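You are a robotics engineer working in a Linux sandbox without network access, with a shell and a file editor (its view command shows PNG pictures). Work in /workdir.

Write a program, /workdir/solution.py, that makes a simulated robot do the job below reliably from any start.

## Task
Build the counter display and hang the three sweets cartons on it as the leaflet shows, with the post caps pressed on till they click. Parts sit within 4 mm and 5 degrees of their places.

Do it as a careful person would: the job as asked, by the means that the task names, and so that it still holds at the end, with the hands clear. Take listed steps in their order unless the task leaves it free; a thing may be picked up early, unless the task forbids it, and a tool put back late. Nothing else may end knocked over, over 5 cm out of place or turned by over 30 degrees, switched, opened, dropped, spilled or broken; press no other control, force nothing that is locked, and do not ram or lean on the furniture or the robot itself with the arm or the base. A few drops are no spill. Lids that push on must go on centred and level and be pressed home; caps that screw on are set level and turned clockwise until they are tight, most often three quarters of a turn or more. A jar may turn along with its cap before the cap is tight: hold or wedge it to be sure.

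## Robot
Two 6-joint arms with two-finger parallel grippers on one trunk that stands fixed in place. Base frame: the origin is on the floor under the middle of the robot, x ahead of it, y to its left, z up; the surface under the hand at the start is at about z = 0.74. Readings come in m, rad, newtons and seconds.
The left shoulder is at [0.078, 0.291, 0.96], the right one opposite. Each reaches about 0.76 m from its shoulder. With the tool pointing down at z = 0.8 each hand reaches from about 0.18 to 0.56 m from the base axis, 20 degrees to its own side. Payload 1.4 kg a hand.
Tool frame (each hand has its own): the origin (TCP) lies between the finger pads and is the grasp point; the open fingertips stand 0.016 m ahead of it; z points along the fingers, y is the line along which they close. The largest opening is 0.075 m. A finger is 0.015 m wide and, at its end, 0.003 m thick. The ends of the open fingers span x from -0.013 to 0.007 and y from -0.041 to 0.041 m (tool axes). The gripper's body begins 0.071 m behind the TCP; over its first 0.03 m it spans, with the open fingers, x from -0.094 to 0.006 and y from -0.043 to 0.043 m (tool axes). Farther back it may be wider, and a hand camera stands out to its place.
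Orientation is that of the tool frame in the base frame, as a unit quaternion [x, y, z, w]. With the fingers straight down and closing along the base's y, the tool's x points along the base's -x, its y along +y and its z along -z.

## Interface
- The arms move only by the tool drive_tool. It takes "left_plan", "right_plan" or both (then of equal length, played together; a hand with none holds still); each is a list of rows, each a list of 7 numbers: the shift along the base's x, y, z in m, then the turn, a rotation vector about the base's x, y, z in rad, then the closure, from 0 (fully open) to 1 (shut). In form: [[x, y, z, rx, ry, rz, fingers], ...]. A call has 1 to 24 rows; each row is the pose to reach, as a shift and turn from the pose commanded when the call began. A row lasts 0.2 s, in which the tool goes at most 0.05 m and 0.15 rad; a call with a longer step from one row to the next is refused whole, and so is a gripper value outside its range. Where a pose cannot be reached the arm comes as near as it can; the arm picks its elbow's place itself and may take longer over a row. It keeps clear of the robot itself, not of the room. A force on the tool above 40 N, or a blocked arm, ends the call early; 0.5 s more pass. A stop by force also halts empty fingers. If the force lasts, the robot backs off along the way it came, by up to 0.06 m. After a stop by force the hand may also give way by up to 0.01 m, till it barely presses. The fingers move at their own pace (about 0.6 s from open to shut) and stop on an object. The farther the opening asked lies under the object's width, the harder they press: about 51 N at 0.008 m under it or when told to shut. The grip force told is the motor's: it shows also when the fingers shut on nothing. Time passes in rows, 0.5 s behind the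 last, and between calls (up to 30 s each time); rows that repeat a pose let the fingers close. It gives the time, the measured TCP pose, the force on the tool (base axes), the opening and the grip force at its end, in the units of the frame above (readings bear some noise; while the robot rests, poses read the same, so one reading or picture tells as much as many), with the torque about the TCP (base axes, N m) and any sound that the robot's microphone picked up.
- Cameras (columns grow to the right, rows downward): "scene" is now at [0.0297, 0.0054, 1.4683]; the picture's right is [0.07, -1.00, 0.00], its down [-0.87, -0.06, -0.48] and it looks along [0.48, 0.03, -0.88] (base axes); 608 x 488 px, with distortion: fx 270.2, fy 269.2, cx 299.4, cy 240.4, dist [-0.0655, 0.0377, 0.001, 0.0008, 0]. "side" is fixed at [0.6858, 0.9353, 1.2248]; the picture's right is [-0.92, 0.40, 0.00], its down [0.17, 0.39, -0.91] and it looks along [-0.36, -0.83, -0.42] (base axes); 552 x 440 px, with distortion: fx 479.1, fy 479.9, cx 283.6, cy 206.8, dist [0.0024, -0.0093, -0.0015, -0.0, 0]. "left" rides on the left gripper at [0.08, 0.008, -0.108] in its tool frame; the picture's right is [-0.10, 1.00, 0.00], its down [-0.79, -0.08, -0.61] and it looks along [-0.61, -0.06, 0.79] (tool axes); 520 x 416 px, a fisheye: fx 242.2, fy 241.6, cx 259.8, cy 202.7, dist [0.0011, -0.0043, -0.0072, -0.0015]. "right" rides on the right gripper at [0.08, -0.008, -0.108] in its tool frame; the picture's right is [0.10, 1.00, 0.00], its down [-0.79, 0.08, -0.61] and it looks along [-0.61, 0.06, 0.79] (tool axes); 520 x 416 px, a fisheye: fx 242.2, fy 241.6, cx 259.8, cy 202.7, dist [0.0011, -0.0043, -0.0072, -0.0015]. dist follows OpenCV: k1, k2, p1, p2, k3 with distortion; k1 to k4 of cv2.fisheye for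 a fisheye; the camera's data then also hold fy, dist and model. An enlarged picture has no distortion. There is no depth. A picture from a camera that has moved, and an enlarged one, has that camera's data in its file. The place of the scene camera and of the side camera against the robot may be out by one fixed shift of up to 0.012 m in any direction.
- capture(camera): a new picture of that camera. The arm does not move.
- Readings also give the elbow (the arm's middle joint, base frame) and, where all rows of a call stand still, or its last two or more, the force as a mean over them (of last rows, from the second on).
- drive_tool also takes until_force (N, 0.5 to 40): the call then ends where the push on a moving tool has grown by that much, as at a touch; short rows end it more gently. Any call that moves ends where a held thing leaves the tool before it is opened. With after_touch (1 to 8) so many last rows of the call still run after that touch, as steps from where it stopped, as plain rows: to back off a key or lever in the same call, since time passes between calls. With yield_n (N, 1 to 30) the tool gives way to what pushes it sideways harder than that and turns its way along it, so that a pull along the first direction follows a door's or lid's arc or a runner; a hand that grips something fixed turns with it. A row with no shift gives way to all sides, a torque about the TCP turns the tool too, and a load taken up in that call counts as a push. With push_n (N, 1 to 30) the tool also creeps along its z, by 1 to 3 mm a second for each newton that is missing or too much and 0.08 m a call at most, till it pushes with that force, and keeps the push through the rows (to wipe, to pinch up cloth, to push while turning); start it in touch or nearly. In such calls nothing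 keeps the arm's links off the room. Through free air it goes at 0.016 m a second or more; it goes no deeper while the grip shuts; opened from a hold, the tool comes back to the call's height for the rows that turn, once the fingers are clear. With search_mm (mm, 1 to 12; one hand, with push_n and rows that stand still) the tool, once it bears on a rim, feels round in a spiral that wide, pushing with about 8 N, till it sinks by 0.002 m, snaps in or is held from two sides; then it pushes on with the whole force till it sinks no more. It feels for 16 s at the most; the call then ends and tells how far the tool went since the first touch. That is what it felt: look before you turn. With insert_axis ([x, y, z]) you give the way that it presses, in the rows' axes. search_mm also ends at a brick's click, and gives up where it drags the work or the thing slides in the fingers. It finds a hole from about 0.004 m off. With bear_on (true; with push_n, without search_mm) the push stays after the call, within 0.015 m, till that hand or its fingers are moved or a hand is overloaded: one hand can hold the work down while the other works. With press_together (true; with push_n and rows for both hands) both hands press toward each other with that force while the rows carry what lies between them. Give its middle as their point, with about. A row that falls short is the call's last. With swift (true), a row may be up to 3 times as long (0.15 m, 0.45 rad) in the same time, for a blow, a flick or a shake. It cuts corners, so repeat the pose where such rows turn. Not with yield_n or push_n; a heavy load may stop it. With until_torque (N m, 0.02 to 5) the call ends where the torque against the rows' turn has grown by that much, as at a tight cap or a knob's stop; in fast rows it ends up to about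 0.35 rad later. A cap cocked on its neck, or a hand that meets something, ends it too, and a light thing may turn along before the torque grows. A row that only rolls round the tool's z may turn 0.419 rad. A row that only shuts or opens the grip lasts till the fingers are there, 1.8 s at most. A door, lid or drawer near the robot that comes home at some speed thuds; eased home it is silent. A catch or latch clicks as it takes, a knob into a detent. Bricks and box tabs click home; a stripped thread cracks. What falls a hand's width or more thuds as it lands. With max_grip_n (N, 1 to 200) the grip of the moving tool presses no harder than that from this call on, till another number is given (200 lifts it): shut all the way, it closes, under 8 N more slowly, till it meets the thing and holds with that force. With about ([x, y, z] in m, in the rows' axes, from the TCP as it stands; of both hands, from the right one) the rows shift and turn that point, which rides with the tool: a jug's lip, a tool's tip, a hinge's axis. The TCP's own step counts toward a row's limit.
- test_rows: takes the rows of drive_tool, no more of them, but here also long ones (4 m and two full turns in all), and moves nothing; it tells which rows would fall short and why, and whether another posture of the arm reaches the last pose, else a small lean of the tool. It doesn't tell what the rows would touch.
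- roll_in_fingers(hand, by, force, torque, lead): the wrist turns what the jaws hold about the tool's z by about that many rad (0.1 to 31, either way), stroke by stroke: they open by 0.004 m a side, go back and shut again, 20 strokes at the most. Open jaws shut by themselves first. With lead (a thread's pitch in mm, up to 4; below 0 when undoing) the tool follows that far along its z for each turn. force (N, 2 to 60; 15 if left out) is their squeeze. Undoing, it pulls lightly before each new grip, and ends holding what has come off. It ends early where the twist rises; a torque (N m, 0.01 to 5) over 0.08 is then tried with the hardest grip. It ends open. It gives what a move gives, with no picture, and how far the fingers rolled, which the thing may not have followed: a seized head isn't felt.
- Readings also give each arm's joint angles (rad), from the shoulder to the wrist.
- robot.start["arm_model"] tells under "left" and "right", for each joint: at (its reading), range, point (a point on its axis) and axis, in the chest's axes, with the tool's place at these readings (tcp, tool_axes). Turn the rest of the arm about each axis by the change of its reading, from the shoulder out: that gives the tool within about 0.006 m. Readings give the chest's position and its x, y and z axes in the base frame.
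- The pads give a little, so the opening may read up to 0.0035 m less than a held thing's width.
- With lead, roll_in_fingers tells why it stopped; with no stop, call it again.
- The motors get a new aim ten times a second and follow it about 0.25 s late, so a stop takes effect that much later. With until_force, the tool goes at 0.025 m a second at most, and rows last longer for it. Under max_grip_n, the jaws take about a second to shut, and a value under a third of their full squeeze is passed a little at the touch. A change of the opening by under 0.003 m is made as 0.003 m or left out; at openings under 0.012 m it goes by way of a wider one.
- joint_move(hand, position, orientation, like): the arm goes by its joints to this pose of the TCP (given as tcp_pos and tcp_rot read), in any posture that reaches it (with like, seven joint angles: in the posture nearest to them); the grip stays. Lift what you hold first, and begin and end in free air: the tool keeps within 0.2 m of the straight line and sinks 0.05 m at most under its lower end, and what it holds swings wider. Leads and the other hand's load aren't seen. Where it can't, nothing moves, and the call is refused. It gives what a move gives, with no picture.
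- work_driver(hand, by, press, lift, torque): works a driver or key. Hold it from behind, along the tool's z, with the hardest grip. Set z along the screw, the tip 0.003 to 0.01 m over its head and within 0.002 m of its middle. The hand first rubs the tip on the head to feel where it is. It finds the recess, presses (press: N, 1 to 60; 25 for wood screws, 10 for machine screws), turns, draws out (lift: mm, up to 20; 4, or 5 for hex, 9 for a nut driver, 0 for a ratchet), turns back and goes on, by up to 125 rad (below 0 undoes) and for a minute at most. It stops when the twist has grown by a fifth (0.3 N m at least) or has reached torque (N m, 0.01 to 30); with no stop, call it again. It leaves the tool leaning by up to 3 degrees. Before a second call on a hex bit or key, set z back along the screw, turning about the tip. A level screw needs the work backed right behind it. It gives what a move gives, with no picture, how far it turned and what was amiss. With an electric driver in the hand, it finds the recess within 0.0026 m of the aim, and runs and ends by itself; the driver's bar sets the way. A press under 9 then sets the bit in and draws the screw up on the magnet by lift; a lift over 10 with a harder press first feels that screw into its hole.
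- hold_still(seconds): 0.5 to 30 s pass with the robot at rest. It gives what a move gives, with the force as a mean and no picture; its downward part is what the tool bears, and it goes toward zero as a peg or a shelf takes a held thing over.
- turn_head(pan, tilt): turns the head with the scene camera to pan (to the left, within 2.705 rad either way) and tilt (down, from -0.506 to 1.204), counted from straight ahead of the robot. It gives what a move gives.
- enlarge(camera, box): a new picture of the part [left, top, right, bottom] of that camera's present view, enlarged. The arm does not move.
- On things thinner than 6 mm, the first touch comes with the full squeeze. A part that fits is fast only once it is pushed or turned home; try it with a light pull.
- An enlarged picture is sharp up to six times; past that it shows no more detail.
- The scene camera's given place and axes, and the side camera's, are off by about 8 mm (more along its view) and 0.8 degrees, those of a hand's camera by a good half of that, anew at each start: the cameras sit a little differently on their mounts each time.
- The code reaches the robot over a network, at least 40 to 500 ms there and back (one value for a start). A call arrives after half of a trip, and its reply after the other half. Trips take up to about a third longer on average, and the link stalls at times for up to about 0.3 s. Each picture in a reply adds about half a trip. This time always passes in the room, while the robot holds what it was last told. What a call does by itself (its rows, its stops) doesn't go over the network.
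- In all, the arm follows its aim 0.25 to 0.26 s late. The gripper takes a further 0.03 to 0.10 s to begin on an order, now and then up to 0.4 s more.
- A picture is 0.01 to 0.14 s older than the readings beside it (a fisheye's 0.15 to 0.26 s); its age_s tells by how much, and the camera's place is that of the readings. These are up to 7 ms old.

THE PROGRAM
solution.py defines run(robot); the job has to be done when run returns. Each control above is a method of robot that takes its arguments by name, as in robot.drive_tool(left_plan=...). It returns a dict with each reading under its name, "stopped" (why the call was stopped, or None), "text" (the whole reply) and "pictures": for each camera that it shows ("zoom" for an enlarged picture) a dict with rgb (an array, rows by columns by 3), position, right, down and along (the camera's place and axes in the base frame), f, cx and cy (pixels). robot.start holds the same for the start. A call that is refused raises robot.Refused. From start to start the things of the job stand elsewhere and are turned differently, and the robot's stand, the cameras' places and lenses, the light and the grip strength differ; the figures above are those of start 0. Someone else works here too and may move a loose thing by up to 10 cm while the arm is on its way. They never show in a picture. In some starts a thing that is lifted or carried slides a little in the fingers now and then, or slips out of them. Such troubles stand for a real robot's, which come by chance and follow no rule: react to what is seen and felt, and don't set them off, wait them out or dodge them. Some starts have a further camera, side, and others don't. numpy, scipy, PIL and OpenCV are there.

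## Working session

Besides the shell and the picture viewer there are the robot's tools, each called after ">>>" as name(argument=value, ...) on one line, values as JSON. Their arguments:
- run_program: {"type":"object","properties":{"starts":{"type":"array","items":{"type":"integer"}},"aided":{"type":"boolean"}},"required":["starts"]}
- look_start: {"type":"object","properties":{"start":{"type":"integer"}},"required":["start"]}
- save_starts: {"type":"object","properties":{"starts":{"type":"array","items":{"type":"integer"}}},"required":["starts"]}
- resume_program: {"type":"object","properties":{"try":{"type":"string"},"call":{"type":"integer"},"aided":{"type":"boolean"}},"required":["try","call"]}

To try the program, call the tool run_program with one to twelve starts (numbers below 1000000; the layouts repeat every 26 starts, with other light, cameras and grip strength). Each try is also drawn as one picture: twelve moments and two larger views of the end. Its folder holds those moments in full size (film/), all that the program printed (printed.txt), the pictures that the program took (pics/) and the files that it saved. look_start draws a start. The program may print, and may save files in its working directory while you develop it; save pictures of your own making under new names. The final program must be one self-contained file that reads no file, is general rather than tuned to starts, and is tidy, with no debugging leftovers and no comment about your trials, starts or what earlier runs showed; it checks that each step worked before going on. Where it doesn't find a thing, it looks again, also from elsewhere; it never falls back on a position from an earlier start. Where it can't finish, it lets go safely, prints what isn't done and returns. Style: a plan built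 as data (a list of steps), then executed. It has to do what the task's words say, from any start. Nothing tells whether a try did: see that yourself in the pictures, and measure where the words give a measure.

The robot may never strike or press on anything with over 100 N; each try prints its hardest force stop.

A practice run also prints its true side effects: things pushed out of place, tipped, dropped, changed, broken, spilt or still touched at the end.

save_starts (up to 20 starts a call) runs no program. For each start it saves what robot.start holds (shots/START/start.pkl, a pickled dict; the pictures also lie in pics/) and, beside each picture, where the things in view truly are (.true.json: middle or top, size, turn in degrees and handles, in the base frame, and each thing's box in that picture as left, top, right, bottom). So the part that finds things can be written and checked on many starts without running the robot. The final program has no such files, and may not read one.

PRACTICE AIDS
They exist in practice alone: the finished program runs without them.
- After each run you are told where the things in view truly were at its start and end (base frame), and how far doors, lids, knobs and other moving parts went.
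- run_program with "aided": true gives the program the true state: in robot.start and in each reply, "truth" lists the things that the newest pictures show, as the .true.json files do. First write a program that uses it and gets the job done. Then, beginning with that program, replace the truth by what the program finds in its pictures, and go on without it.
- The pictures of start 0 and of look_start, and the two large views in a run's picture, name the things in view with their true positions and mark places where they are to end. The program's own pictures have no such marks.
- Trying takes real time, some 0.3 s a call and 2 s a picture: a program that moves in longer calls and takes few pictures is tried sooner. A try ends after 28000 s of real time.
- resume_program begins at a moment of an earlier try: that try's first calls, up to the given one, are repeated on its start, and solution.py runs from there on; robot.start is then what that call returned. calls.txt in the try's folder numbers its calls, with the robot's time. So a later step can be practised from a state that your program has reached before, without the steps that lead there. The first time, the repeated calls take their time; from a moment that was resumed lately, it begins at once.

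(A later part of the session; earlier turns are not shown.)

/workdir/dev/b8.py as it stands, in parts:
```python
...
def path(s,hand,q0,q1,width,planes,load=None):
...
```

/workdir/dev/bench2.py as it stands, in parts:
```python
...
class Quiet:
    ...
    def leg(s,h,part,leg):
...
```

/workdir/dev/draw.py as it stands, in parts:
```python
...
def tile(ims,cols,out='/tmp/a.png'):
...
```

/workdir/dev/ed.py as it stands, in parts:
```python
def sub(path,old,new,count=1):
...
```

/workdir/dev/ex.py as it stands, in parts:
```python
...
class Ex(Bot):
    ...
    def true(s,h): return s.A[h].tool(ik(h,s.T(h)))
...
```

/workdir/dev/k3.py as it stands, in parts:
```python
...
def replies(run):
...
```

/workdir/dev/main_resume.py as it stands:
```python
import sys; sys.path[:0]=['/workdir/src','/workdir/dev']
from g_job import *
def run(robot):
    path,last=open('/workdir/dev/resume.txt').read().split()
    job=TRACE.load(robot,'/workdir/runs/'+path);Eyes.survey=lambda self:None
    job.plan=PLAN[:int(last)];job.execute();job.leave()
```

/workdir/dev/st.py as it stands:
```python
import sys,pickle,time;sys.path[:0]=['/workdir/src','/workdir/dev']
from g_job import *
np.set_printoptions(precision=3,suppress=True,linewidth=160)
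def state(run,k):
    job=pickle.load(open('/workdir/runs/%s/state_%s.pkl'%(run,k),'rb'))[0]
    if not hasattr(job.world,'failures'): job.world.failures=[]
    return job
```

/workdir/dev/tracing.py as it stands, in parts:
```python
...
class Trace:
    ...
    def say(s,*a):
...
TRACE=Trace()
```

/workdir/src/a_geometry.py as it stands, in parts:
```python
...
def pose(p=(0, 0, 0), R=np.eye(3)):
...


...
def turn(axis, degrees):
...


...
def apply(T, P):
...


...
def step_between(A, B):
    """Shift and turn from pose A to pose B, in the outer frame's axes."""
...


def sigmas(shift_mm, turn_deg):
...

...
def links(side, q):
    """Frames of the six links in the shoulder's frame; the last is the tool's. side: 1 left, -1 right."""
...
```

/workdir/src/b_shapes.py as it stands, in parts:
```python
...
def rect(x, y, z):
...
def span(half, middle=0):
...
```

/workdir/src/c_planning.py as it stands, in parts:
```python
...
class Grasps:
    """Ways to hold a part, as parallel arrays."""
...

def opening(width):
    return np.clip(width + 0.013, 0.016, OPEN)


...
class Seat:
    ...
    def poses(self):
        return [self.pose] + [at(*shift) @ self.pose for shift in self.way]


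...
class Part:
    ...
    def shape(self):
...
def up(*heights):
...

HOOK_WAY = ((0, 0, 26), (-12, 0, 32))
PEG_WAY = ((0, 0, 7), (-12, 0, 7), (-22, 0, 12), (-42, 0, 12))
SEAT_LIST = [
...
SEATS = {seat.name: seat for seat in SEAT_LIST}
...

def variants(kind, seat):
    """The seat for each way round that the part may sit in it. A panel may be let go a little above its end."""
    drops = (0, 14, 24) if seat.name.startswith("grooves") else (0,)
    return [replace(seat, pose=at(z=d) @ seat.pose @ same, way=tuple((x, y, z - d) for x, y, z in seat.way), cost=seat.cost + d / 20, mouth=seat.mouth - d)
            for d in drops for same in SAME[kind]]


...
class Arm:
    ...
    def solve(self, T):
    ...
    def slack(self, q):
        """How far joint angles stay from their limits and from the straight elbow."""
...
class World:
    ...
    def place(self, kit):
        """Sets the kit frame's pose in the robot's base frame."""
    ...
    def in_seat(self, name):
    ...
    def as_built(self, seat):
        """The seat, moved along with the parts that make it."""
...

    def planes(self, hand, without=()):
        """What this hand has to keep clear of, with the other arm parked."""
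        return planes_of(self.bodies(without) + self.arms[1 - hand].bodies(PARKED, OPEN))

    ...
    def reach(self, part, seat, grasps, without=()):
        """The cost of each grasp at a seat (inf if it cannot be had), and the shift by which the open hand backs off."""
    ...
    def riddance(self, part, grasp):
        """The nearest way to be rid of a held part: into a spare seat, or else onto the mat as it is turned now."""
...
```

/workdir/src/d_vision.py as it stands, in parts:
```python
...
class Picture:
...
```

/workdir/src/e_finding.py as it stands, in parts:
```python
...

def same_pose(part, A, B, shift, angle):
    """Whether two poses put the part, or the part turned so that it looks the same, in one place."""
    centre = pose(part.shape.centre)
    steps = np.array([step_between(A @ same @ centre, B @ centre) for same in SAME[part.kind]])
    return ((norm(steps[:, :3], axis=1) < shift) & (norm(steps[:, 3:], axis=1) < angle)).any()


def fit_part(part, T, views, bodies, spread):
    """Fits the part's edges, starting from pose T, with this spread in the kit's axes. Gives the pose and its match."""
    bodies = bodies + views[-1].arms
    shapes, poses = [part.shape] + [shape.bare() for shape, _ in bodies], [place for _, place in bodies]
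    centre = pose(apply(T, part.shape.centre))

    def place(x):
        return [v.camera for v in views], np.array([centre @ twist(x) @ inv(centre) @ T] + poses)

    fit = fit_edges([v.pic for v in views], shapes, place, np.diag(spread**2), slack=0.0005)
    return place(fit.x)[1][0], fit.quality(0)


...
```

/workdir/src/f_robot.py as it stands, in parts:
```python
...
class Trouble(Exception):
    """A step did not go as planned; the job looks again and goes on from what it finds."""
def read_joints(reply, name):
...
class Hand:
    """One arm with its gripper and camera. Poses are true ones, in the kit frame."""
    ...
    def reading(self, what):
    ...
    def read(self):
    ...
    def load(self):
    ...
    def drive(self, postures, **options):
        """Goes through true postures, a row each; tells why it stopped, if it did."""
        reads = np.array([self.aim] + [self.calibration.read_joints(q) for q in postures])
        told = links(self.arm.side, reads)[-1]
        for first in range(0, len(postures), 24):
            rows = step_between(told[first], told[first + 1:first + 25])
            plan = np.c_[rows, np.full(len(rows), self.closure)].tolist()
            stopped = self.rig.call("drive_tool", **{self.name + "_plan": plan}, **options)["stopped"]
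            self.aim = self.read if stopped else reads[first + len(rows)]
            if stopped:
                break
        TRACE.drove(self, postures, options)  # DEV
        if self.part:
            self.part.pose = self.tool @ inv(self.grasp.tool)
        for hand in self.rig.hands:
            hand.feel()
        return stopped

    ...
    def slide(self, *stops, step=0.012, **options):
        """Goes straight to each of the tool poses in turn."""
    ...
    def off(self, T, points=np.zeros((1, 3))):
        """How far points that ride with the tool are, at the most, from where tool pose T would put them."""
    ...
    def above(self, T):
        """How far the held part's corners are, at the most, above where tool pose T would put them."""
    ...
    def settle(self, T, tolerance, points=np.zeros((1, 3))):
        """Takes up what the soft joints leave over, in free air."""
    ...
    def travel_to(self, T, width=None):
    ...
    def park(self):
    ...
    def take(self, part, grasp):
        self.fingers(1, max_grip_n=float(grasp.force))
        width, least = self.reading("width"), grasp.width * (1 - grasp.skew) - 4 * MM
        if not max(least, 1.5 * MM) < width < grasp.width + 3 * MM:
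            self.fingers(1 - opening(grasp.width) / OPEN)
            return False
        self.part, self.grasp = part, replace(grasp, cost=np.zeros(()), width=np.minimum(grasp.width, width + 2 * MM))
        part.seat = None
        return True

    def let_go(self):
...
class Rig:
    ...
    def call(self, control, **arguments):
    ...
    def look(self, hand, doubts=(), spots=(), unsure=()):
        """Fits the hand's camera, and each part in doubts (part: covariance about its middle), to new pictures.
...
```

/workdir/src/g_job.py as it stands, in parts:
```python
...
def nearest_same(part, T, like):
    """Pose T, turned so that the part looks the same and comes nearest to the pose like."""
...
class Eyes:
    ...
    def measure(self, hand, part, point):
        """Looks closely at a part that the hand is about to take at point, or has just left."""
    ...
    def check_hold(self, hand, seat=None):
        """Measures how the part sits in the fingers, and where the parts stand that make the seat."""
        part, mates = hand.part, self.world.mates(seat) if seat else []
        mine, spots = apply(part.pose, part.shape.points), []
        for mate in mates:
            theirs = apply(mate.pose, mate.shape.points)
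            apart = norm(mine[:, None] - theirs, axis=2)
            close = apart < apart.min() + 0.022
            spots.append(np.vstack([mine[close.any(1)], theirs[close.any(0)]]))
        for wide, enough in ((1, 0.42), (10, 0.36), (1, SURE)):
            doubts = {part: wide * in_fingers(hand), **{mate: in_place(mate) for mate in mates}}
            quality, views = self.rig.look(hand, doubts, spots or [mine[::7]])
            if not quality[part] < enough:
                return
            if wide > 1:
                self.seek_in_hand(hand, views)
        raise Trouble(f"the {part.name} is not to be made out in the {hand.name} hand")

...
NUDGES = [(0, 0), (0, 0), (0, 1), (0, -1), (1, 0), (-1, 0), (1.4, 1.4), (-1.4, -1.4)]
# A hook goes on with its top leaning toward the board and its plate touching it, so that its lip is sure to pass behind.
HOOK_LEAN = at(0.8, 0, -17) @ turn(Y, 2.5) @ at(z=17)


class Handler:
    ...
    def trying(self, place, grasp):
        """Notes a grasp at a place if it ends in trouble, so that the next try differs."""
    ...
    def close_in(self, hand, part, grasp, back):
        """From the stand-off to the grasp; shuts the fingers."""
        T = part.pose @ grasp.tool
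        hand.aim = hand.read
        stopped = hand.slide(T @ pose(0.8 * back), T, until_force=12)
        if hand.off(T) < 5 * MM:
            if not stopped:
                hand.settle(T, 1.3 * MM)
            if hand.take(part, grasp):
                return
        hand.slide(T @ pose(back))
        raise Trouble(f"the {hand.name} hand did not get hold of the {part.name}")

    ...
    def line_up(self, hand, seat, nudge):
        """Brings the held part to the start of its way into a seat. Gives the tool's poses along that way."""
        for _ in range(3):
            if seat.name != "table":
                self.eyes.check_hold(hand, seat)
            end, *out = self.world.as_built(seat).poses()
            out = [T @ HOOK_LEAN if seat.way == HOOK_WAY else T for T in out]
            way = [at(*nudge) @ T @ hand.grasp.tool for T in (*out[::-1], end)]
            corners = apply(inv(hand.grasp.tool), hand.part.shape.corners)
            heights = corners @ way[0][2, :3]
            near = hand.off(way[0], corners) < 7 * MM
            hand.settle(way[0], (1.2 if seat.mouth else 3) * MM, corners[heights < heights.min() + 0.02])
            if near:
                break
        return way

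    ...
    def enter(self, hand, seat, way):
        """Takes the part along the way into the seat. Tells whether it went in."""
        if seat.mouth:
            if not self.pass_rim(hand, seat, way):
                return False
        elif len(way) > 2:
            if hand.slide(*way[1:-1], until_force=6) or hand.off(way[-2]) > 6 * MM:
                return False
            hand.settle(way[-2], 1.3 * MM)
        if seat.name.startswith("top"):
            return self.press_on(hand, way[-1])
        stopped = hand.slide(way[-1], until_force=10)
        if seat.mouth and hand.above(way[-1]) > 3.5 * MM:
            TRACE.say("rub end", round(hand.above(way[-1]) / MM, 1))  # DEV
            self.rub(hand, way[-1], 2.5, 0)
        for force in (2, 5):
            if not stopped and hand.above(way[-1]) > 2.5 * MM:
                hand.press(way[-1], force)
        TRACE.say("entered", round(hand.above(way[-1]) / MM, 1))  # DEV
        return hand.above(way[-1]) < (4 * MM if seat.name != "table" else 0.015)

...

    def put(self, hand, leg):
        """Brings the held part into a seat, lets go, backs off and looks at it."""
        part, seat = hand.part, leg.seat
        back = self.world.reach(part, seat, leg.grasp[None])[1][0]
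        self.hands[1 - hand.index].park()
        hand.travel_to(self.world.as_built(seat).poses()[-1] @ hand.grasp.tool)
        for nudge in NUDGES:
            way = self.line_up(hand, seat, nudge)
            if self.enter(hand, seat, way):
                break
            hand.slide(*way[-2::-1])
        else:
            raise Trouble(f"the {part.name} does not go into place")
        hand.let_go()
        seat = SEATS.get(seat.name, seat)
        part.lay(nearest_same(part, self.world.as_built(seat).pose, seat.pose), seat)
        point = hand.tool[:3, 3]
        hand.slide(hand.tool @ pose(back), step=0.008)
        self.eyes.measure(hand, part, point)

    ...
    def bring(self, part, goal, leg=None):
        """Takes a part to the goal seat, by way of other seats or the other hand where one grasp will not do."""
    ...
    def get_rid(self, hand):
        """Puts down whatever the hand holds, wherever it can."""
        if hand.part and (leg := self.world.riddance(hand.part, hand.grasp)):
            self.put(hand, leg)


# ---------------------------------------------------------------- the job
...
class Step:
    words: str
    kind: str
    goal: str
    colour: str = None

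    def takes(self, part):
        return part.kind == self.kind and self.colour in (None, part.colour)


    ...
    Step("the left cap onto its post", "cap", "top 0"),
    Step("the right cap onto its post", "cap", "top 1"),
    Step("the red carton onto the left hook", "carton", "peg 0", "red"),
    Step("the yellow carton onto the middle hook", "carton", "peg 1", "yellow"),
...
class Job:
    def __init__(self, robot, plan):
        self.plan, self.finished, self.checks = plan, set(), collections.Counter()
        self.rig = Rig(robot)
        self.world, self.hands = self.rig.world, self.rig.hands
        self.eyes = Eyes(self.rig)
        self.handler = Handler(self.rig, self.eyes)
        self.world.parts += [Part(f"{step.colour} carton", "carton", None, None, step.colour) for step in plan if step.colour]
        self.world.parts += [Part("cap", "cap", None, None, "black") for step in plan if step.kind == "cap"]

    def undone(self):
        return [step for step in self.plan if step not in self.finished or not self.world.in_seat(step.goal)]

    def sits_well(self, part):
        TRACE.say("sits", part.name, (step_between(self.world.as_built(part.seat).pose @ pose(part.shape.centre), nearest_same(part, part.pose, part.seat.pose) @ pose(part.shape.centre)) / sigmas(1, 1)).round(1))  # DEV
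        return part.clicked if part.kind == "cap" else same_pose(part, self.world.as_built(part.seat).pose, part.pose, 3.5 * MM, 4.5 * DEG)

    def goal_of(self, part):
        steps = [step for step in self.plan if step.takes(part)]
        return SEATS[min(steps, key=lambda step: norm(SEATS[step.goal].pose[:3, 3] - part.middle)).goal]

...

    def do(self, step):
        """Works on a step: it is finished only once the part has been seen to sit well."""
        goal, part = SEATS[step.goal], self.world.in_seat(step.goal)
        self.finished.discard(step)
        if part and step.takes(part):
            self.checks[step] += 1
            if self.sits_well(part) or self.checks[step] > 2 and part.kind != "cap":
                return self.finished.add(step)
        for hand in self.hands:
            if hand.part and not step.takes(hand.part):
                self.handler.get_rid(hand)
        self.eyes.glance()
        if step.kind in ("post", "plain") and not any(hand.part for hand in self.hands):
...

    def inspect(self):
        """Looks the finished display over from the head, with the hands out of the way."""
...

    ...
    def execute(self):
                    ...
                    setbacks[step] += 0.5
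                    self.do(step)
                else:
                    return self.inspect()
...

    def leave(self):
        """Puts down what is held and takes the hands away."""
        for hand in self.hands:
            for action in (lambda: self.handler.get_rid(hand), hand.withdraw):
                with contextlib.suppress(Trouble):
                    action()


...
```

```bash
cd /workdir; grep -h "\] cap [0-9]\|leg cap.*top\|sits cap" runs/017_start1{18,21,06}/trace.txt | cut -c1-150 | head -60; grep -h STATE runs/017_start*/trace.txt | awk '{print $4,$6}' | tr '\n' ';'
```

```text
[380 692/855] leg cap 2.1 left at [0.0, 10.0, 10.0] z [0.0, -0.94, -0.34] w25 -> top 0 [25.0, 120.0, 252.0]
[389 714/875] leg cap 2.2 left at [1.0, 8.0, 10.0] z [-0.01, -0.96, -0.28] w25 -> top 0 [25.0, 120.0, 252.0]
[398 731/903] cap 7 [-0.   1.1 -0.8  1.5 -2.6 -0.6] [0.8, 0.8, 5.4]
[399 732/906] cap 13 [-1.1  0.3 -2.8  5.6 -2.7  0.4] [-0.1, -0.8, 12.0]
[400 734/909] cap 17 [-0.9  1.1 -3.   4.7 -2.5 -0.4] [2.0, 0.7, 15.2]
[401 736/912] cap 21 [-0.7  0.4 -4.4  8.4 -0.2 -3.6] [0.4, -0.3, 19.6]
[402 737/916] cap 25 [-1.   0.3 -5.5 11.6  2.8 -2.5] [0.1, 0.6, 23.5]
[403 739/919] cap 29 [-1.2  0.4 -6.9 12.7  9.  -4.2] [-1.0, 1.0, 25.8]
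[404 740/923] cap 33 [-1.5  1.5 -8.7 19.5 11.4 -1.9] [-0.3, 0.5, 27.7]
[411 749/939] cap 7 [-0.6 -1.2 -1.3  0.7 -0.5 -3.1] [1.3, 0.9, 6.5]
[412 751/943] cap 13 [-0.1  1.1 -3.   6.9  4.9  1.2] [0.2, 0.3, 11.1]
[413 752/946] cap 17 [-0.7 -0.4 -3.8  8.7  8.  -3.4] [-0.7, 1.0, 15.8]
[414 754/950] cap 21 [-0.9  0.3 -4.3 10.1  7.9 -0. ] [1.0, 0.1, 19.4]
[415 755/953] cap 25 [-1.   0.3 -5.4 11.4 11.1 -1.7] [0.2, 0.4, 24.0]
[416 757/957] cap 29 [-0.5  0.4 -6.9 15.8 15.5 -3.2] [-1.0, 0.3, 26.5]
[417 759/961] cap 33 [ -0.8   0.5 -10.4  21.7  23.   -5.9] [-0.6, 0.5, 28.6]
[426 770/984] cap 7 [-2.  -0.2 -0.2 11.8  2.3 -2.8] [0.9, -0.3, 5.6]
[427 772/987] cap 13 [-1.3 -0.1 -2.2 19.4  3.5 -1.7] [1.3, -0.5, 11.4]
[428 773/991] cap 17 [-1.9  0.  -4.2 26.5  7.5 -7.9] [-0.2, 0.2, 15.1]
[434 778/1002] sits cap [ 0.1 -0.3 -0.   0.2 -0.7 -0.9]
[453 818/1049] leg cap 2.5 right at [6.0, 0.0, 19.0] z [-0.64, 0.0, -0.77] w29 -> top 1 [25.0, -120.0, 252.0]
[464 837/1070] leg cap 2.5 right at [6.0, 0.0, 19.0] z [-0.64, 0.0, -0.77] w29 -> top 1 [25.0, -120.0, 252.0]
[471 852/1089] cap 7 [ 0.8 -0.7 -0.4 -1.9  0.6  0.6] [-1.9, 0.0, 7.5]
[472 854/1092] cap 13 [-0.3 -0.9 -2.   0.9  3.2 -1.4] [0.4, 0.6, 14.5]
[473 855/1095] cap 17 [-2.5 -2.7 -3.8 -7.5 14.9  1.7] [-0.7, -0.1, 15.7]
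[479 860/1104] sits cap [-0.2 -0.   0.1 -0.  -0.2  0.4]
[279 435/600] leg cap 2.3 left at [-4.0, 0.0, 20.0] z [0.5, 0.0, -0.87] w29 -> top 0 [25.0, 120.0, 252.0]
[296 473/641] leg cap 2.3 left at [4.0, 0.0, 20.0] z [-0.5, 0.0, -0.87] w29 -> top 0 [25.0, 120.0, 252.0]
[310 511/680] leg cap 2.4 left at [4.0, 0.0, 20.0] z [-0.5, 0.0, -0.87] w29 -> top 0 [25.0, 120.0, 252.0]
[345 574/744] leg cap 2.2 left at [-4.0, 0.0, 20.0] z [0.5, 0.0, -0.87] w29 -> top 0 [25.0, 120.0, 252.0]
[353 587/758] leg cap 2.2 left at [-4.0, 0.0, 20.0] z [0.5, 0.0, -0.87] w29 -> top 0 [25.0, 120.0, 252.0]
[361 599/776] cap 7 [ 0.1 -0.3  0.  -2.6 -1.6  2.6] [-1.0, 0.4, 8.1]
[362 600/778] cap 13 [-0.5  0.1 -1.2 -4.9  1.8  0.5] [0.2, -0.3, 14.1]
[363 602/780] cap 17 [-2.2  0.6 -3.4  5.9 19.7  2.7] [-1.0, -0.2, 17.9]
[369 606/789] sits cap [-0.4 -0.   0.3  0.2  0.1  0.1]
[388 636/827] leg cap 2.2 right at [4.0, 0.0, 20.0] z [-0.5, 0.0, -0.87] w29 -> top 1 [25.0, -120.0, 252.0]
[399 650/844] leg cap 2.2 right at [4.0, 0.0, 20.0] z [-0.5, 0.0, -0.87] w29 -> top 1 [25.0, -120.0, 252.0]
[406 661/860] cap 7 [ 0.1  0.7 -1.5 -3.2  3.7  6.5] [-1.4, -1.6, 6.5]
[407 662/862] cap 13 [-0.4  0.1 -2.3 -5.6  6.3  3.8] [0.1, 0.6, 14.0]
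[408 664/864] cap 17 [-2.4  0.4 -4.2 -9.4 16.7  6.7] [0.5, -0.9, 16.1]
[414 668/873] sits cap [ 0.6 -0.1 -0.8 -0.4  0.7 -0.4]
[539 817/1199] leg cap 2.2 left at [-6.0, 0.0, 19.0] z [0.64, 0.0, -0.77] w29 -> top 0 [25.0, 120.0, 252.0]
[551 840/1221] leg cap 1.1 left at [-7.0, -0.0, 18.0] z [0.64, 0.0, -0.77] w29 -> top 0 [25.0, 120.0, 252.0]
[560 851/1239] cap 7 [-1.  -0.5  0.5  3.4 -5.2  6.2] [0.7, 0.3, 6.8]
[561 852/1241] cap 13 [-2.5  0.8 -2.4  6.2  3.6  6. ] [-0.9, -0.6, 13.5]
[562 854/1243] cap 17 [-3.9 -0.2 -5.   5.5 14.6  5.1] [-1.1, 1.1, 17.4]
[568 858/1252] sits cap [-0.5 -0.1  0.2  0.2 -0.1  0.9]
[626 943/1342] leg cap 1.6 left at [-10.0, 0.0, 8.0] z [1.0, 0.0, 0.0] w29 -> top 1 [25.0, -120.0, 252.0]
[639 961/1356] leg cap 1.1 left at [-12.0, -0.0, 9.0] z [1.0, 0.0, 0.02] w29 -> top 1 [25.0, -120.0, 252.0]
[646 972/1368] cap 7 [-0.3  0.8 -1.6  8.3  3.   2.5] [-0.2, -1.3, 8.5]
[647 974/1369] cap 13 [-0.4  2.1 -5.2 19.   6.5 -0.6] [0.9, -1.0, 14.0]
[648 975/1371] cap 17 [-1.4  0.4 -7.3 27.5 18.5 -0.5] [-0.4, 1.2, 17.0]
[649 976/1372] cap 21 [ -2.2   1.2 -10.5  35.1  27.1  -0.5] [-0.1, -0.7, 19.6]
[650 978/1374] cap 25 [ -2.5   2.2 -15.9  42.3  41.9  -2.2] [1.9, -1.2, 22.8]
[666 1003/1411] cap 7 [-1.8 -0.1 -1.   0.4 -1.5 -6.3] [1.3, -0.7, 6.6]
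[667 1004/1414] cap 13 [-1.8 -0.3 -5.4 10.9  7.8 -8.3] [0.4, -0.2, 13.6]
[668 1005/1417] cap 17 [-2.8 -0.6 -8.2 16.6 13.7 -8.3] [-0.1, 0.2, 16.7]
[669 1006/1420] cap 21 [ -3.4  -1.2 -11.2  22.9  20.9  -7.3] [0.7, 0.8, 20.6]
[670 1008/1424] cap 25 [ -4.9  -1.  -16.3  32.4  32.6 -11.2] [2.4, -0.6, 22.4]
[701 1057/1535] cap 7 [  0.3  -0.2   1.3  -8.7 -12.1 -10.2] [0.1, 1.5, 9.3]
0 29;1 64;2 245;3 315;4 344;5 388;6 466;7 489;8 538;9 568;0 29;1 56;2 80;3 174;4 204;5 228;6 251;7 301;8 345;9 377;0 29;1 137;2 159;3 200;4 227;5 250;6 314;7 349;8 379;9 434;10 479;11 504;12 528;0 29;1 56;2 79;3 124;4 151;5 174;6 195;7 215;8 260;9 369;10 414;11 435;12 461;0 27;1 97;2 123;3 168;4 197;0 29;1 53;2 78;3 125;4 152;5 174;6 197;7 230;8 274;9 305;
```

```bash
cd /workdir; cat dev/ed.py; cat > /tmp/e1.py <<'EOF'
from ed import sub
F='src/f_robot.py'; G='src/g_job.py'; C='src/c_planning.py'
sub(F,'''        reads = np.array([self.aim] + [self.calibration.read_joints(q) for q in postures])
        told = links(self.arm.side, reads)[-1]
        for first in range(0, len(postures), 24):
            rows = step_between(told[first], told[first + 1:first + 25])
            plan = np.c_[rows, np.full(len(rows), self.closure)].tolist()
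            stopped = self.rig.call("drive_tool", **{self.name + "_plan": plan}, **options)["stopped"]
            self.aim = self.read if stopped else reads[first + len(rows)]
            if stopped:
                break
''','''        reads = [self.aim]
        for goal in map(self.calibration.read_joints, postures):
            step = step_between(*links(self.arm.side, np.array([reads[-1], goal]))[-1])
            reads += list(np.linspace(reads[-1], goal, int(max(norm(step[:3]) / 0.047, norm(step[3:]) / 0.142)) + 2)[1:])
        told = links(self.arm.side, np.array(reads))[-1]
        for first in range(0, len(reads) - 1, 24):
            rows = step_between(told[first], told[first + 1:first + 25])
            reply = self.rig.call("drive_tool", **{self.name + "_plan": np.c_[rows, np.full(len(rows), self.closure)].tolist()}, **options)
            stopped = reply["stopped"]
            self.aim = self.read if stopped or "out of reach" in reply["text"] else reads[first + len(rows)]
            if stopped:
                break
''')
sub(F,'''        part.seat = None
        return True
''','''        part.seat, part.clicked = None, False
        return True
''')
sub(C,'''def opening(width):''','''def fingertip_presses(point):
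    """Tool poses with the lowest corner of the shut fingertips on a point (mm), the steepest being the cheapest."""
    lean, heading, roll = (a.ravel() for a in np.meshgrid(range(0, 61, 10), range(0, 360, 20), range(0, 360, 45)))
    R = rot(Z, heading * DEG) @ rot(Y, lean * DEG) @ rot(Z, roll * DEG) @ DOWN
    tips = np.array(rect((-5, 7), span(3), 16)) * MM
    weight = np.exp(-R[:, 2] @ tips.T / MM)
    tool = at(*point) @ pose(R=R) @ pose(-weight @ tips / weight.sum(1, keepdims=True))
    fit = R[:, 2, 0] < np.sin(35 * DEG)
    tool, cost = np.tile(tool[fit], (2, 1, 1)), np.tile(lean[fit] / 30, 2)
    return Grasps(tool, np.zeros(len(cost)), np.zeros(len(cost)), cost, np.arange(len(cost)) // fit.sum())


def opening(width):''')
sub(G,'''HOOK_LEAN = at(0.8, 0, -17) @ turn(Y, 2.5) @ at(z=17)''','''HOOK_LEAN = at(0.2, 0, -17) @ turn(Y, 2) @ at(z=17)''')
sub(G,'''            corners = apply(inv(hand.grasp.tool), hand.part.shape.corners)
''','''            if hand.arm.slack(hand.arm.solve(np.array(way))).min() < 0:
                raise Trouble(f"the {hand.part.name} has turned too far in the fingers")
            corners = apply(inv(hand.grasp.tool), hand.part.shape.corners)
''')
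s=open(G).read()
a=s.index('        if seat.name.startswith("top"):\n            return self.press_on'); b=s.index('    def put(self, hand, leg):')
s=s[:a]+'''        if seat.name.startswith("notch"):
            return self.find_notch(hand, way[-1])
        stopped = hand.slide(way[-1], until_force=10)
        for force in (2, 5):
            if not stopped and hand.above(way[-1]) > 2.5 * MM:
                hand.press(way[-1], force)
        TRACE.say("entered", round(hand.above(way[-1]) / MM, 1))  # DEV
        return hand.above(way[-1]) < (0.015 if seat.name == "table" else 5 * MM)

    @staticmethod
    def find_notch(hand, T):
        """Lowers a hook whose lip is behind the board. While it lands on a tooth, it is lifted and tried to the side.

        It is let go in any case, since pulling it back could lift the board.
        """
        for aside in (0, 1.3, -1.3, 2.4, -2.4, None):
            hand.slide(T, step=0.005)
            TRACE.say("entered", round(hand.above(T) / MM, 1), (1000 * step_between(T, hand.tool)).round(1))  # DEV
            if hand.above(T) < 4 * MM or aside is None:
                return True
            T = at(y=aside - 0) @ T
        return True

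    def press_home(self, part):
        """Presses a cap down on its middle with the shut fingertips, harder and harder, till it clicks."""
        presses = fingertip_presses((0, 0, part.shape.corners[:, 2].max() / MM))
        cost, backs = self.world.reach(part, replace(part.seat, pose=part.pose, way=up(5)), presses)
        best = (cost + presses.cost).argmin()
        if not np.isfinite(cost[best]):
            raise Trouble(f"there is no way to press the {part.name}")
        hand, press, clicks = self.hands[presses.hand[best]], presses[best], self.rig.clicks
        TRACE.say("press", hand.name, press.tool[:3, 2].round(2), press.tool[:3, 0].round(2), cost[best].round(2))  # DEV
        with self.trying(part.pose, press):
            self.hands[1 - hand.index].park()
            hand.travel_to(part.pose @ press.tool @ pose(backs[best]), 0)
            self.eyes.measure(hand, part, part.middle)
            T = self.world.as_built(part.seat).pose @ press.tool
            hand.slide(at(z=10) @ T)
            hand.settle(at(z=10) @ T, MM)
            hand.slide(T, step=0.005)
            for force in (7, 13, 17, 21, 25, 30):
                hand.press(T, force)
                TRACE.say("cap", force, (1000 * step_between(T, hand.tool)).round(1), hand.reading("force"))  # DEV
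                part.clicked = self.rig.clicks > clicks
                if part.clicked or norm((hand.tool - T)[:2, 3]) > 7 * MM:
                    break
            hand.press(T, 0)
            hand.slide(at(z=10) @ T, T @ pose(backs[best]))
            self.eyes.measure(hand, part, part.middle)
            if not part.clicked:
                raise Trouble(f"the {part.name} did not click")

'''+s[b:]
open(G,'w').write(s)
EOF
PYTHONPATH=dev python3 /tmp/e1.py; grep -n "def find_notch" -A16 src/g_job.py | head -5
```

```text
def sub(path,old,new,count=1):
    path='/workdir/src/'+path if '/' not in path else path
    s=open(path).read();assert s.count(old)>=1,(path,old);open(path,'w').write(s.replace(old,new,count))
293:    def find_notch(hand, T):
294-        """Lowers a hook whose lip is behind the board. While it lands on a tooth, it is lifted and tried to the side.
295-
296-        It is let go in any case, since pulling it back could lift the board.
297-        """
```

```bash
cd /workdir; cat > /tmp/e2.py <<'EOF'
from ed import sub
F='src/f_robot.py'; G='src/g_job.py'; C='src/c_planning.py'; E='src/e_finding.py'; D='src/d_vision.py'
sub(G,'''        for aside in (0, 1.3, -1.3, 2.4, -2.4, None):
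            hand.slide(T, step=0.005)
            TRACE.say("entered", round(hand.above(T) / MM, 1), (1000 * step_between(T, hand.tool)).round(1))  # DEV
            if hand.above(T) < 4 * MM or aside is None:
                return True
            T = at(y=aside - 0) @ T
        return True
''','''        hand.slide(T, step=0.005)
        for aside in (0, 1.3, -1.3, 2.4, -2.4):
            TRACE.say("entered", round(hand.above(T) / MM, 1), (1000 * step_between(T, hand.tool)).round(1))  # DEV
            if hand.above(T) < 4 * MM:
                break
            hand.slide(at(0, aside, 11) @ T)
            hand.settle(at(0, aside, 11) @ T, 0.8 * MM, inv(hand.grasp.tool)[None, :3, 3])
            hand.slide(at(y=aside) @ T, step=0.005)
        return True
''')
sub(G,'''        if hand.off(T) < 5 * MM:
            if not stopped:
                hand.settle(T, 1.3 * MM)
            if hand.take(part, grasp):
                return
''','''        if not stopped and hand.off(T) < 8 * MM:
            hand.settle(T, 1.3 * MM)
        if hand.off(T) < 5 * MM and hand.take(part, grasp):
            return
''')
sub(G,'''        hand.let_go()
        seat = SEATS.get(seat.name, seat)
''','''        hand.let_go()
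        seat, part.clicked = SEATS.get(seat.name, seat), self.rig.clicks > clicks
''')
sub(G,'''        part, seat = hand.part, leg.seat
        back = self.world.reach(part, seat, leg.grasp[None])[1][0]
''','''        part, seat, clicks = hand.part, leg.seat, self.rig.clicks
        back = self.world.reach(part, seat, leg.grasp[None])[1][0]
''')
sub(G,'''            quality, views = self.rig.look(hand, doubts, spots or [mine[::7]])
''','''            before = [mate.pose for mate in mates]
            quality, views = self.rig.look(hand, doubts, spots or [mine[::7]])
            for mate, T in zip(mates, before):
                mate.pose = mate.pose if self.world.sits_well(mate) else T
''')
sub(C,'''    def planes(self, hand, without=()):''','''    def sits_well(self, part):
        return same_pose(part, self.as_built(part.seat).pose, part.pose, 3.5 * MM, 4.5 * DEG)

    def planes(self, hand, without=()):''')
s=open(E).read()
a=s.index('def same_pose('); b=s.index('def fit_part(')
same=s[a:b]; open(E,'w').write(s[:a]+s[b:])
sub(C,'def variants(kind, seat):',same+'def variants(kind, seat):')
sub(G,'''    goal: str
    colour: str = None
''','''    goal: str
    colour: str = None
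    action: str = "place"
''')
sub(G,'''    Step("the right cap onto its post", "cap", "top 1"),
''','''    Step("the left cap pressed till it clicks", "cap", "top 0", action="press"),
    Step("the right cap onto its post", "cap", "top 1"),
    Step("the right cap pressed till it clicks", "cap", "top 1", action="press"),
''')
sub(G,'''for step in plan if step.kind == "cap"]''','''for step in plan if step.action == "press"]''')
s=open(G).read()
a=s.index('    def undone(self):'); b=s.index('    def goal_of(')
s=s[:a]+'''    def is_done(self, step):
        part = self.world.in_seat(step.goal)
        return part and (part.clicked if step.action == "press" else step in self.finished)

    def undone(self):
        return [step for step in self.plan if not self.is_done(step)]

'''+s[b:]
open(G,'w').write(s)
sub(G,'''    def do(self, step):
        """Works on a step: it is finished only once the part has been seen to sit well."""
''','''    def place(self, step):
        """Works on bringing a part to its seat. The step is finished only once the part has been seen to sit well."""
''')
sub(G,'''            if self.sits_well(part) or self.checks[step] > 2 and part.kind != "cap":
''','''            TRACE.say("sits", part.name, (step_between(self.world.as_built(part.seat).pose @ pose(part.shape.centre), nearest_same(part, part.pose, part.seat.pose) @ pose(part.shape.centre)) / sigmas(1, 1)).round(1))  # DEV
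            if self.world.sits_well(part) or part.kind == "cap" or self.checks[step] > 3:
''')
sub(G,'''    def inspect(self):''','''    def press(self, step):
        """Presses a cap home. After two tries without a click it is first set on anew."""
        part = self.world.in_seat(step.goal)
        self.checks[step] += 1
        if self.checks[step] % 3 == 0:
            self.handler.bring(part, SEATS[step.goal])
        else:
            self.handler.press_home(part)

    def inspect(self):''')
sub(G,'''                    self.do(step)
''','''                    getattr(self, step.action)(step)
''')
sub(G,'''        """Puts down what is held and takes the hands away."""
        for hand in self.hands:
            for action in (lambda: self.handler.get_rid(hand), hand.withdraw):
                with contextlib.suppress(Trouble):
                    action()
''','''        """Puts down what is held and takes the hands away."""
        for hand in self.hands:
            for action in [self.handler.get_rid] * 3 + [Hand.withdraw] * 2:
                with contextlib.suppress(Trouble):
                    action(hand)
''')
sub(G,'''        if hand.part and (leg := self.world.riddance(hand.part, hand.grasp)):
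            self.put(hand, leg)
''','''        if hand.part and (leg := self.world.riddance(hand.part, hand.grasp)):
            with self.trying(leg.seat.pose, leg.grasp):
                self.put(hand, leg)
''')
EOF
PYTHONPATH=dev python3 /tmp/e2.py; cat dev/bench2.py
```

```text
# whole job logic with a perfect fake robot
from bench1 import loose_of,layout,kit_of
import sys,time
from g_job import *
import g_job,f_robot,tracing
log=[]
class Quiet:
    def __getattr__(s,k): return lambda *a,**kw:None
    def say(s,*a):
        if a[0] in('behind','blocker','TROUBLE'): log.append('<%s>'%' '.join(map(str,a)))
    def leg(s,h,part,leg):
        if leg is not None and h.holder(part) and (not leg.final or leg.cost>4): log.append('%s:%s>%s(%.0f)'%(part.name.split()[0],HANDS[leg.grasp.hand][0],leg.seat.name,leg.cost))
g_job.print=lambda *a:None
g_job.TRACE=f_robot.TRACE=Quiet()
class FCal:
    def __init__(s,arm): s.arm=arm
    def true_joints(s,r): return r
    def read_joints(s,r): return r
    def tool(s,r): return s.arm.frames(r)[-1]
class FHand(Hand):
    read=None
    def __init__(s,rig,i):
        s.rig,s.index,s.name,s.arm=rig,i,HANDS[i],rig.world.arms[i];s.calibration=FCal(s.arm);s.local=np.eye(4);s.read=s.aim=PARKED;s.closure=0;s.part=s.grasp=None;s.w=None
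    def reading(s,w): return s.w if s.closure==1 else (1-s.closure)*OPEN
    def drive(s,postures,**o):
        s.read=s.aim=postures[-1];s.rig.rows+=len(postures)+2.5*(1+len(postures)//24)
        if s.part: s.part.pose=s.tool@inv(s.grasp.tool)
    def press(s,T,f): s.rig.clicks+=1
    def fingers(s,c,**o): s.closure=c
    def take(s,part,g): s.w=float(g.width);return Hand.take(s,part,g)
class FRig:
    def __init__(s,K):
        s.world=World(K);s.world.parts=[Part(n,k,SEATS[t].pose,SEATS[t],c) for n,k,c,t in PACKED];s.hands=[FHand(s,0),FHand(s,1)];s.clicks=0;s.rows=0
    def look(s,h,doubts=(),spots=(),unsure=()): s.rows+=8;return {p:1 for p in doubts},[]
g_job.Rig=FRig
for m in ('survey','glance','recognise'): setattr(Eyes,m,lambda *a:None)
Job.inspect=lambda s:[h.park() for h in s.hands]
_find=Wayfinder.find
def find(s):
    t=time.time();r=_find(s)
    if s.room<.0199 or time.time()-t>4: log.append('<path %.0fs room %.0f n%s>'%(time.time()-t,s.room*1e3,r is not None and len(r)))
    return r
Wayfinder.find=find
def make(i):
    tr=layout(i);K=kit_of(tr);job=Job(K,PLAN);w=job.world;w.parts=w.parts[:9]+loose_of(tr,K)
    for p in w.parts[9:]: p.name=p.name.replace('post ','')
    return job
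if __name__=='__main__':
    for i in map(int,sys.argv[1:]):
        log.clear();t=time.time();job=make(i);job.execute();K=job.world.kit
        print(i,'(%.3f %.2f)'%tuple(K[:2,3]),'%.0fs rows %.0fs'%(time.time()-t,job.rig.rows*.2),*log,'UNDONE %s'%job.undone()[0].goal if job.undone() else '',flush=True)
```

```bash
cd /workdir; sed -i 's/job.plan=PLAN\[:int(last)\]/job.world.failures=getattr(job.world,"failures",[]);job.plan=PLAN[:int(last)]/' dev/main_resume.py; OMP_NUM_THREADS=1 PYTHONPATH=src:dev timeout 500 python3 dev/bench2.py 0 2 3 8 | cut -c1-400; ls runs/017_start118/pics | tail -3;  ls runs/017_start118/pics | grep -n zoom | sed -n 1,3p; grep -n "55[5-8] " runs/017_start118/calls.txt | cut -c1-200; cat runs/017_start118/pics/$(ls runs/017_start118/pics | grep zoom.json | head -1)
```

```text
982_right.png
984_right.json
984_right.png
11:005_zoom.json
12:005_zoom.png
13:006_zoom.json
555:555 1014.5 s enlarge
556:556 1021.1 s drive_tool
557:557 1023.5 s drive_tool
558:558 1023.9 s enlarge
{"position": [0.0398, -0.0, 1.4781], "right": [-0.0003, -1.0, 0.0], "down": [-0.8131, 0.0003, -0.5821], "along": [0.5821, -0.0002, -0.8131], "f": 932.3, "cx": -247.2, "cy": -31.3, "age_s": 0.097}Traceback (most recent call last):
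  File "/workdir/dev/bench2.py", line 2, in <module>
    from bench1 import loose_of,layout,kit_of
  File "/workdir/dev/bench1.py", line 1, in <module>
    from bench0 import *
  File "/workdir/dev/bench0.py", line 2, in <module>
    from c_planning import *
  File "/workdir/src/c_planning.py", line 1, in <module>
    from b_shapes import *  # DEV
    ^^^^^^^^^^^^^^^^^^^^^^
  File "/workdir/src/b_shapes.py", line 1, in <module>
    from a_geometry import *  # DEV
    ^^^^^^^^^^^^^^^^^^^^^^^^
  File "/workdir/src/a_geometry.py", line 13, in <module>
    import cv2
ModuleNotFoundError: No module named 'cv2'
```

```bash
cd /workdir; echo $PYTHONPATH; (cd dev; OMP_NUM_THREADS=1 timeout 500 python3 bench2.py 0 2 3 8 | cut -c1-400); ls runs/017_start118/pics | grep "^5[5-6].*png" | tr '\n' ' '; python3 - <<'EOF'
import pickle
with open('/workdir/runs/017_start118/replies.pkl','rb') as f:
    k=0
    while True:
        try: n,c,a,r,p=pickle.load(f)
        except EOFError: break
        if p: k+=1
        if 553<=n<=560: print(n,c,k,list(p),a if c=='enlarge' else '')
EOF
```

```text
0 (0.415 0.08) 10s rows 504s <behind cap 1.1 1.2 4.8> cap:l>table(7) plain:l>air(7) <path 0s room 15 n4> hook:r>notch 1(5) hook:r>notch 2(5) <TROUBLE the hook has turned too far in the fingers> hook:r>notch 2(5) <TROUBLE the hook has turned too far in the fingers> hook:r>notch 2(6) <TROUBLE the hook has turned too far in the fingers> hook:r>rail 0(6) cap:l>top 0(6) pink:r>table(7) 
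2 (0.515 0.08) 11s rows 480s <behind yellow sweets carton 9.0 3.9 4.1> <behind yellow sweets carton 9.0 3.8 3.9> <behind yellow sweets carton 4.0 4.0 3.8> plain:l>air(7) hook:r>air(8) sign:l>air(8) <blocker pink sweets carton> pink:r>table(6) yellow:r>table(9) 
3 (0.515 0.08) 9s rows 469s <behind cap 9.0 9.0 7.6> <behind cap 8.5 7.1 8.7> <behind cap 8.3 7.6 7.2> plain:l>air(7) hook:r>rail 0(6) sign:l>air(7) cap:r>top 1(7) red:r>table(6) 
8 (0.515 0.13) 6s rows 471s plain:l>air(8) hook:r>air(8) sign:l>air(7) cap:l>table(7) 
550_scene.png 553_right.png 554_zoom.png 555_zoom.png 560_right.png 561_zoom.png 562_zoom.png 565_right.png 566_zoom.png 553 drive_tool 261 [] 
554 capture 262 ['left'] 
555 enlarge 263 ['zoom'] {'camera': 'left', 'box': [169, 97, 344, 237]}
556 drive_tool 263 [] 
557 drive_tool 263 [] 
558 enlarge 264 ['zoom'] {'camera': 'scene', 'box': [215, 199, 365, 319]}
559 enlarge 265 ['zoom'] {'camera': 'scene', 'box': [369, 250, 535, 382]}
560 enlarge 266 ['zoom'] {'camera': 'scene', 'box': [273, 257, 421, 375]}
```

```bash
cd /workdir; cat > /tmp/e3.py <<'EOF'
from ed import sub
F='src/f_robot.py'; G='src/g_job.py'; C='src/c_planning.py'; E='src/e_finding.py'; D='src/d_vision.py'
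sub(G,'''# A hook goes on with its top leaning toward the board and its plate touching it, so that its lip is sure to pass behind.
HOOK_LEAN = at(0.2, 0, -17) @ turn(Y, 2) @ at(z=17)
''','')
sub(G,'''            end, *out = self.world.as_built(seat).poses()
            out = [T @ HOOK_LEAN if seat.way == HOOK_WAY else T for T in out]
            way = [at(*nudge) @ T @ hand.grasp.tool for T in (*out[::-1], end)]
            if hand.arm.slack(hand.arm.solve(np.array(way))).min() < 0:
''','''            way = [at(*nudge) @ T @ hand.grasp.tool for T in self.world.as_built(seat).poses()[::-1]]
            if hand.arm.slack(hand.arm.solve(np.array(way))).min() < -0.015:
''')
sub(C,'''        return [self.pose] + [at(*shift) @ self.pose for shift in self.way]
''','''        leaning = self.pose @ HOOK_LEAN if self.way == HOOK_WAY else self.pose
        return [self.pose] + [at(*shift) @ leaning for shift in self.way]
''')
sub(C,'''HOOK_WAY = ((0, 0, 26), (-12, 0, 32))
''','''# A hook goes on with its top leaning toward the board, so that its lip is sure to pass behind.
HOOK_WAY, HOOK_LEAN = ((0, 0, 26), (-12, 0, 32)), at(0.2, 0, -17) @ turn(Y, 2) @ at(z=17)
''')
EOF
PYTHONPATH=dev python3 /tmp/e3.py
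cat >> dev/st.py <<'EOF'
import glob,json
def replies(run):
    with open('/workdir/runs/%s/replies.pkl'%run,'rb') as f:
        while True:
            try: yield pickle.load(f)
            except EOFError: return
def pics(run,lo,hi):
    """{call: (camera, Picture)}"""
    want={n:p for n,c,a,r,p in replies(run) if p and lo<=n<=hi};out={}
    files=[(f,json.load(open(f))) for f in sorted(glob.glob('/workdir/runs/%s/pics/*.json'%run)) if 'true' not in f]
    for n,p in want.items():
        (cam,d),=p.items()
        m=[f for f,j in files if f.endswith(cam+'.json') and abs(j['f']-d['f'])<.2 and abs(j['cx']-d['cx'])<.2 and np.allclose(j['position'],d['position'],atol=2e-4) and abs(j['age_s']-d['age_s'])<.002]
        if m: out[n]=cam,Picture(dict(d,rgb=cv2.imread(m[0][:-4]+'png')[...,::-1].copy()))
    return out
EOF
cd dev; cat > /tmp/t1.py <<'EOF'
import sys;sys.path.insert(0,'/workdir/dev')
from st import *
from draw import *
ims=[]
for run,call in (('017_start118',558),('017_start121',510)):
    job=state(run,12);P=pics(run,call,call);print(P.keys())
    ims.append(cv2.resize(P[call][1].rgb,(600,480)))
cv2.imwrite('/tmp/a.png',np.hstack(ims)[...,::-1])
EOF
python3 /tmp/t1.py
```

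```text
dict_keys([558])
dict_keys([510])
```

View /tmp/a.png

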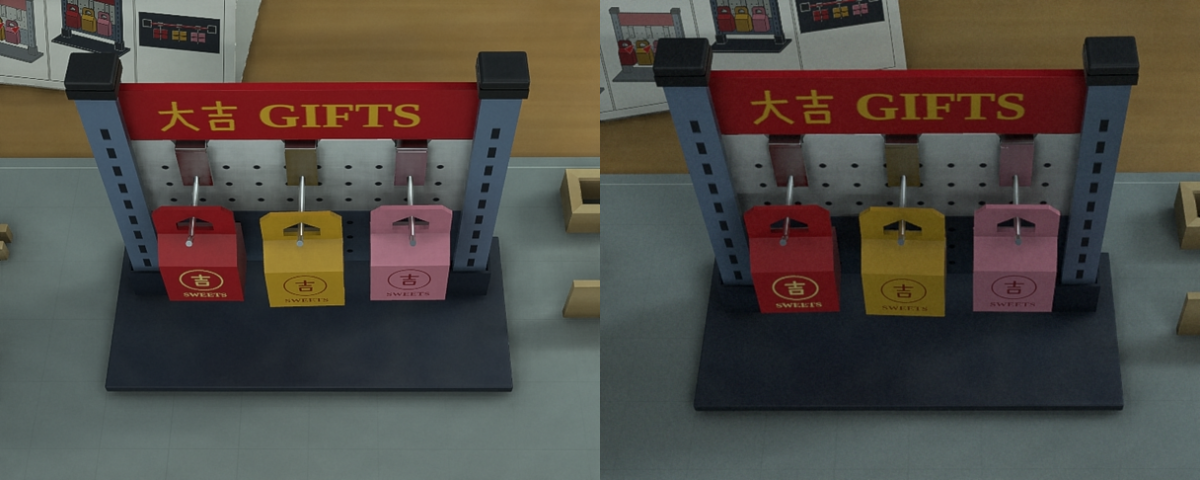

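```bash
cd /workdir; ls runs/017_start118/film | head -30; ls shots/*/pics/*side.png | head -3; python3 - <<'EOF'
import cv2,json,numpy as np
im=cv2.imread('/workdir/shots/0/pics/000_side.png')
t=json.load(open('/workdir/shots/0/pics/000_side.true.json'))
t=t if isinstance(t,list) else t.get('things',t)
b=[x for x in t if 'sign' in x['name']][0];print(b)
l,tp,r,bt=map(int,b['box'])
cv2.imwrite('/tmp/a.png',cv2.resize(im[max(tp-40,0):bt+40,max(l-70,0):r+70],None,fx=4,fy=4,interpolation=cv2.INTER_CUBIC))
EOF
```

```text
00_0s.png
01_79s.png
02_139s.png
03_263s.png
04_454s.png
05_611s.png
06_781s.png
07_914s.png
08_1197s.png
09_1543s.png
10_1654s.png
11_1826s.png
shots/0/pics/000_side.png
shots/1/pics/000_side.png
shots/10/pics/000_side.png
{'name': 'header sign', 'centre': [0.295, 0.395, 0.774], 'size': [0.228, 0.006, 0.05], 'yaw': -90.0, 'tilt': 0, 'foot_top_z': [0.749, 0.799], 'box': [337, 244, 422, 343]}
```

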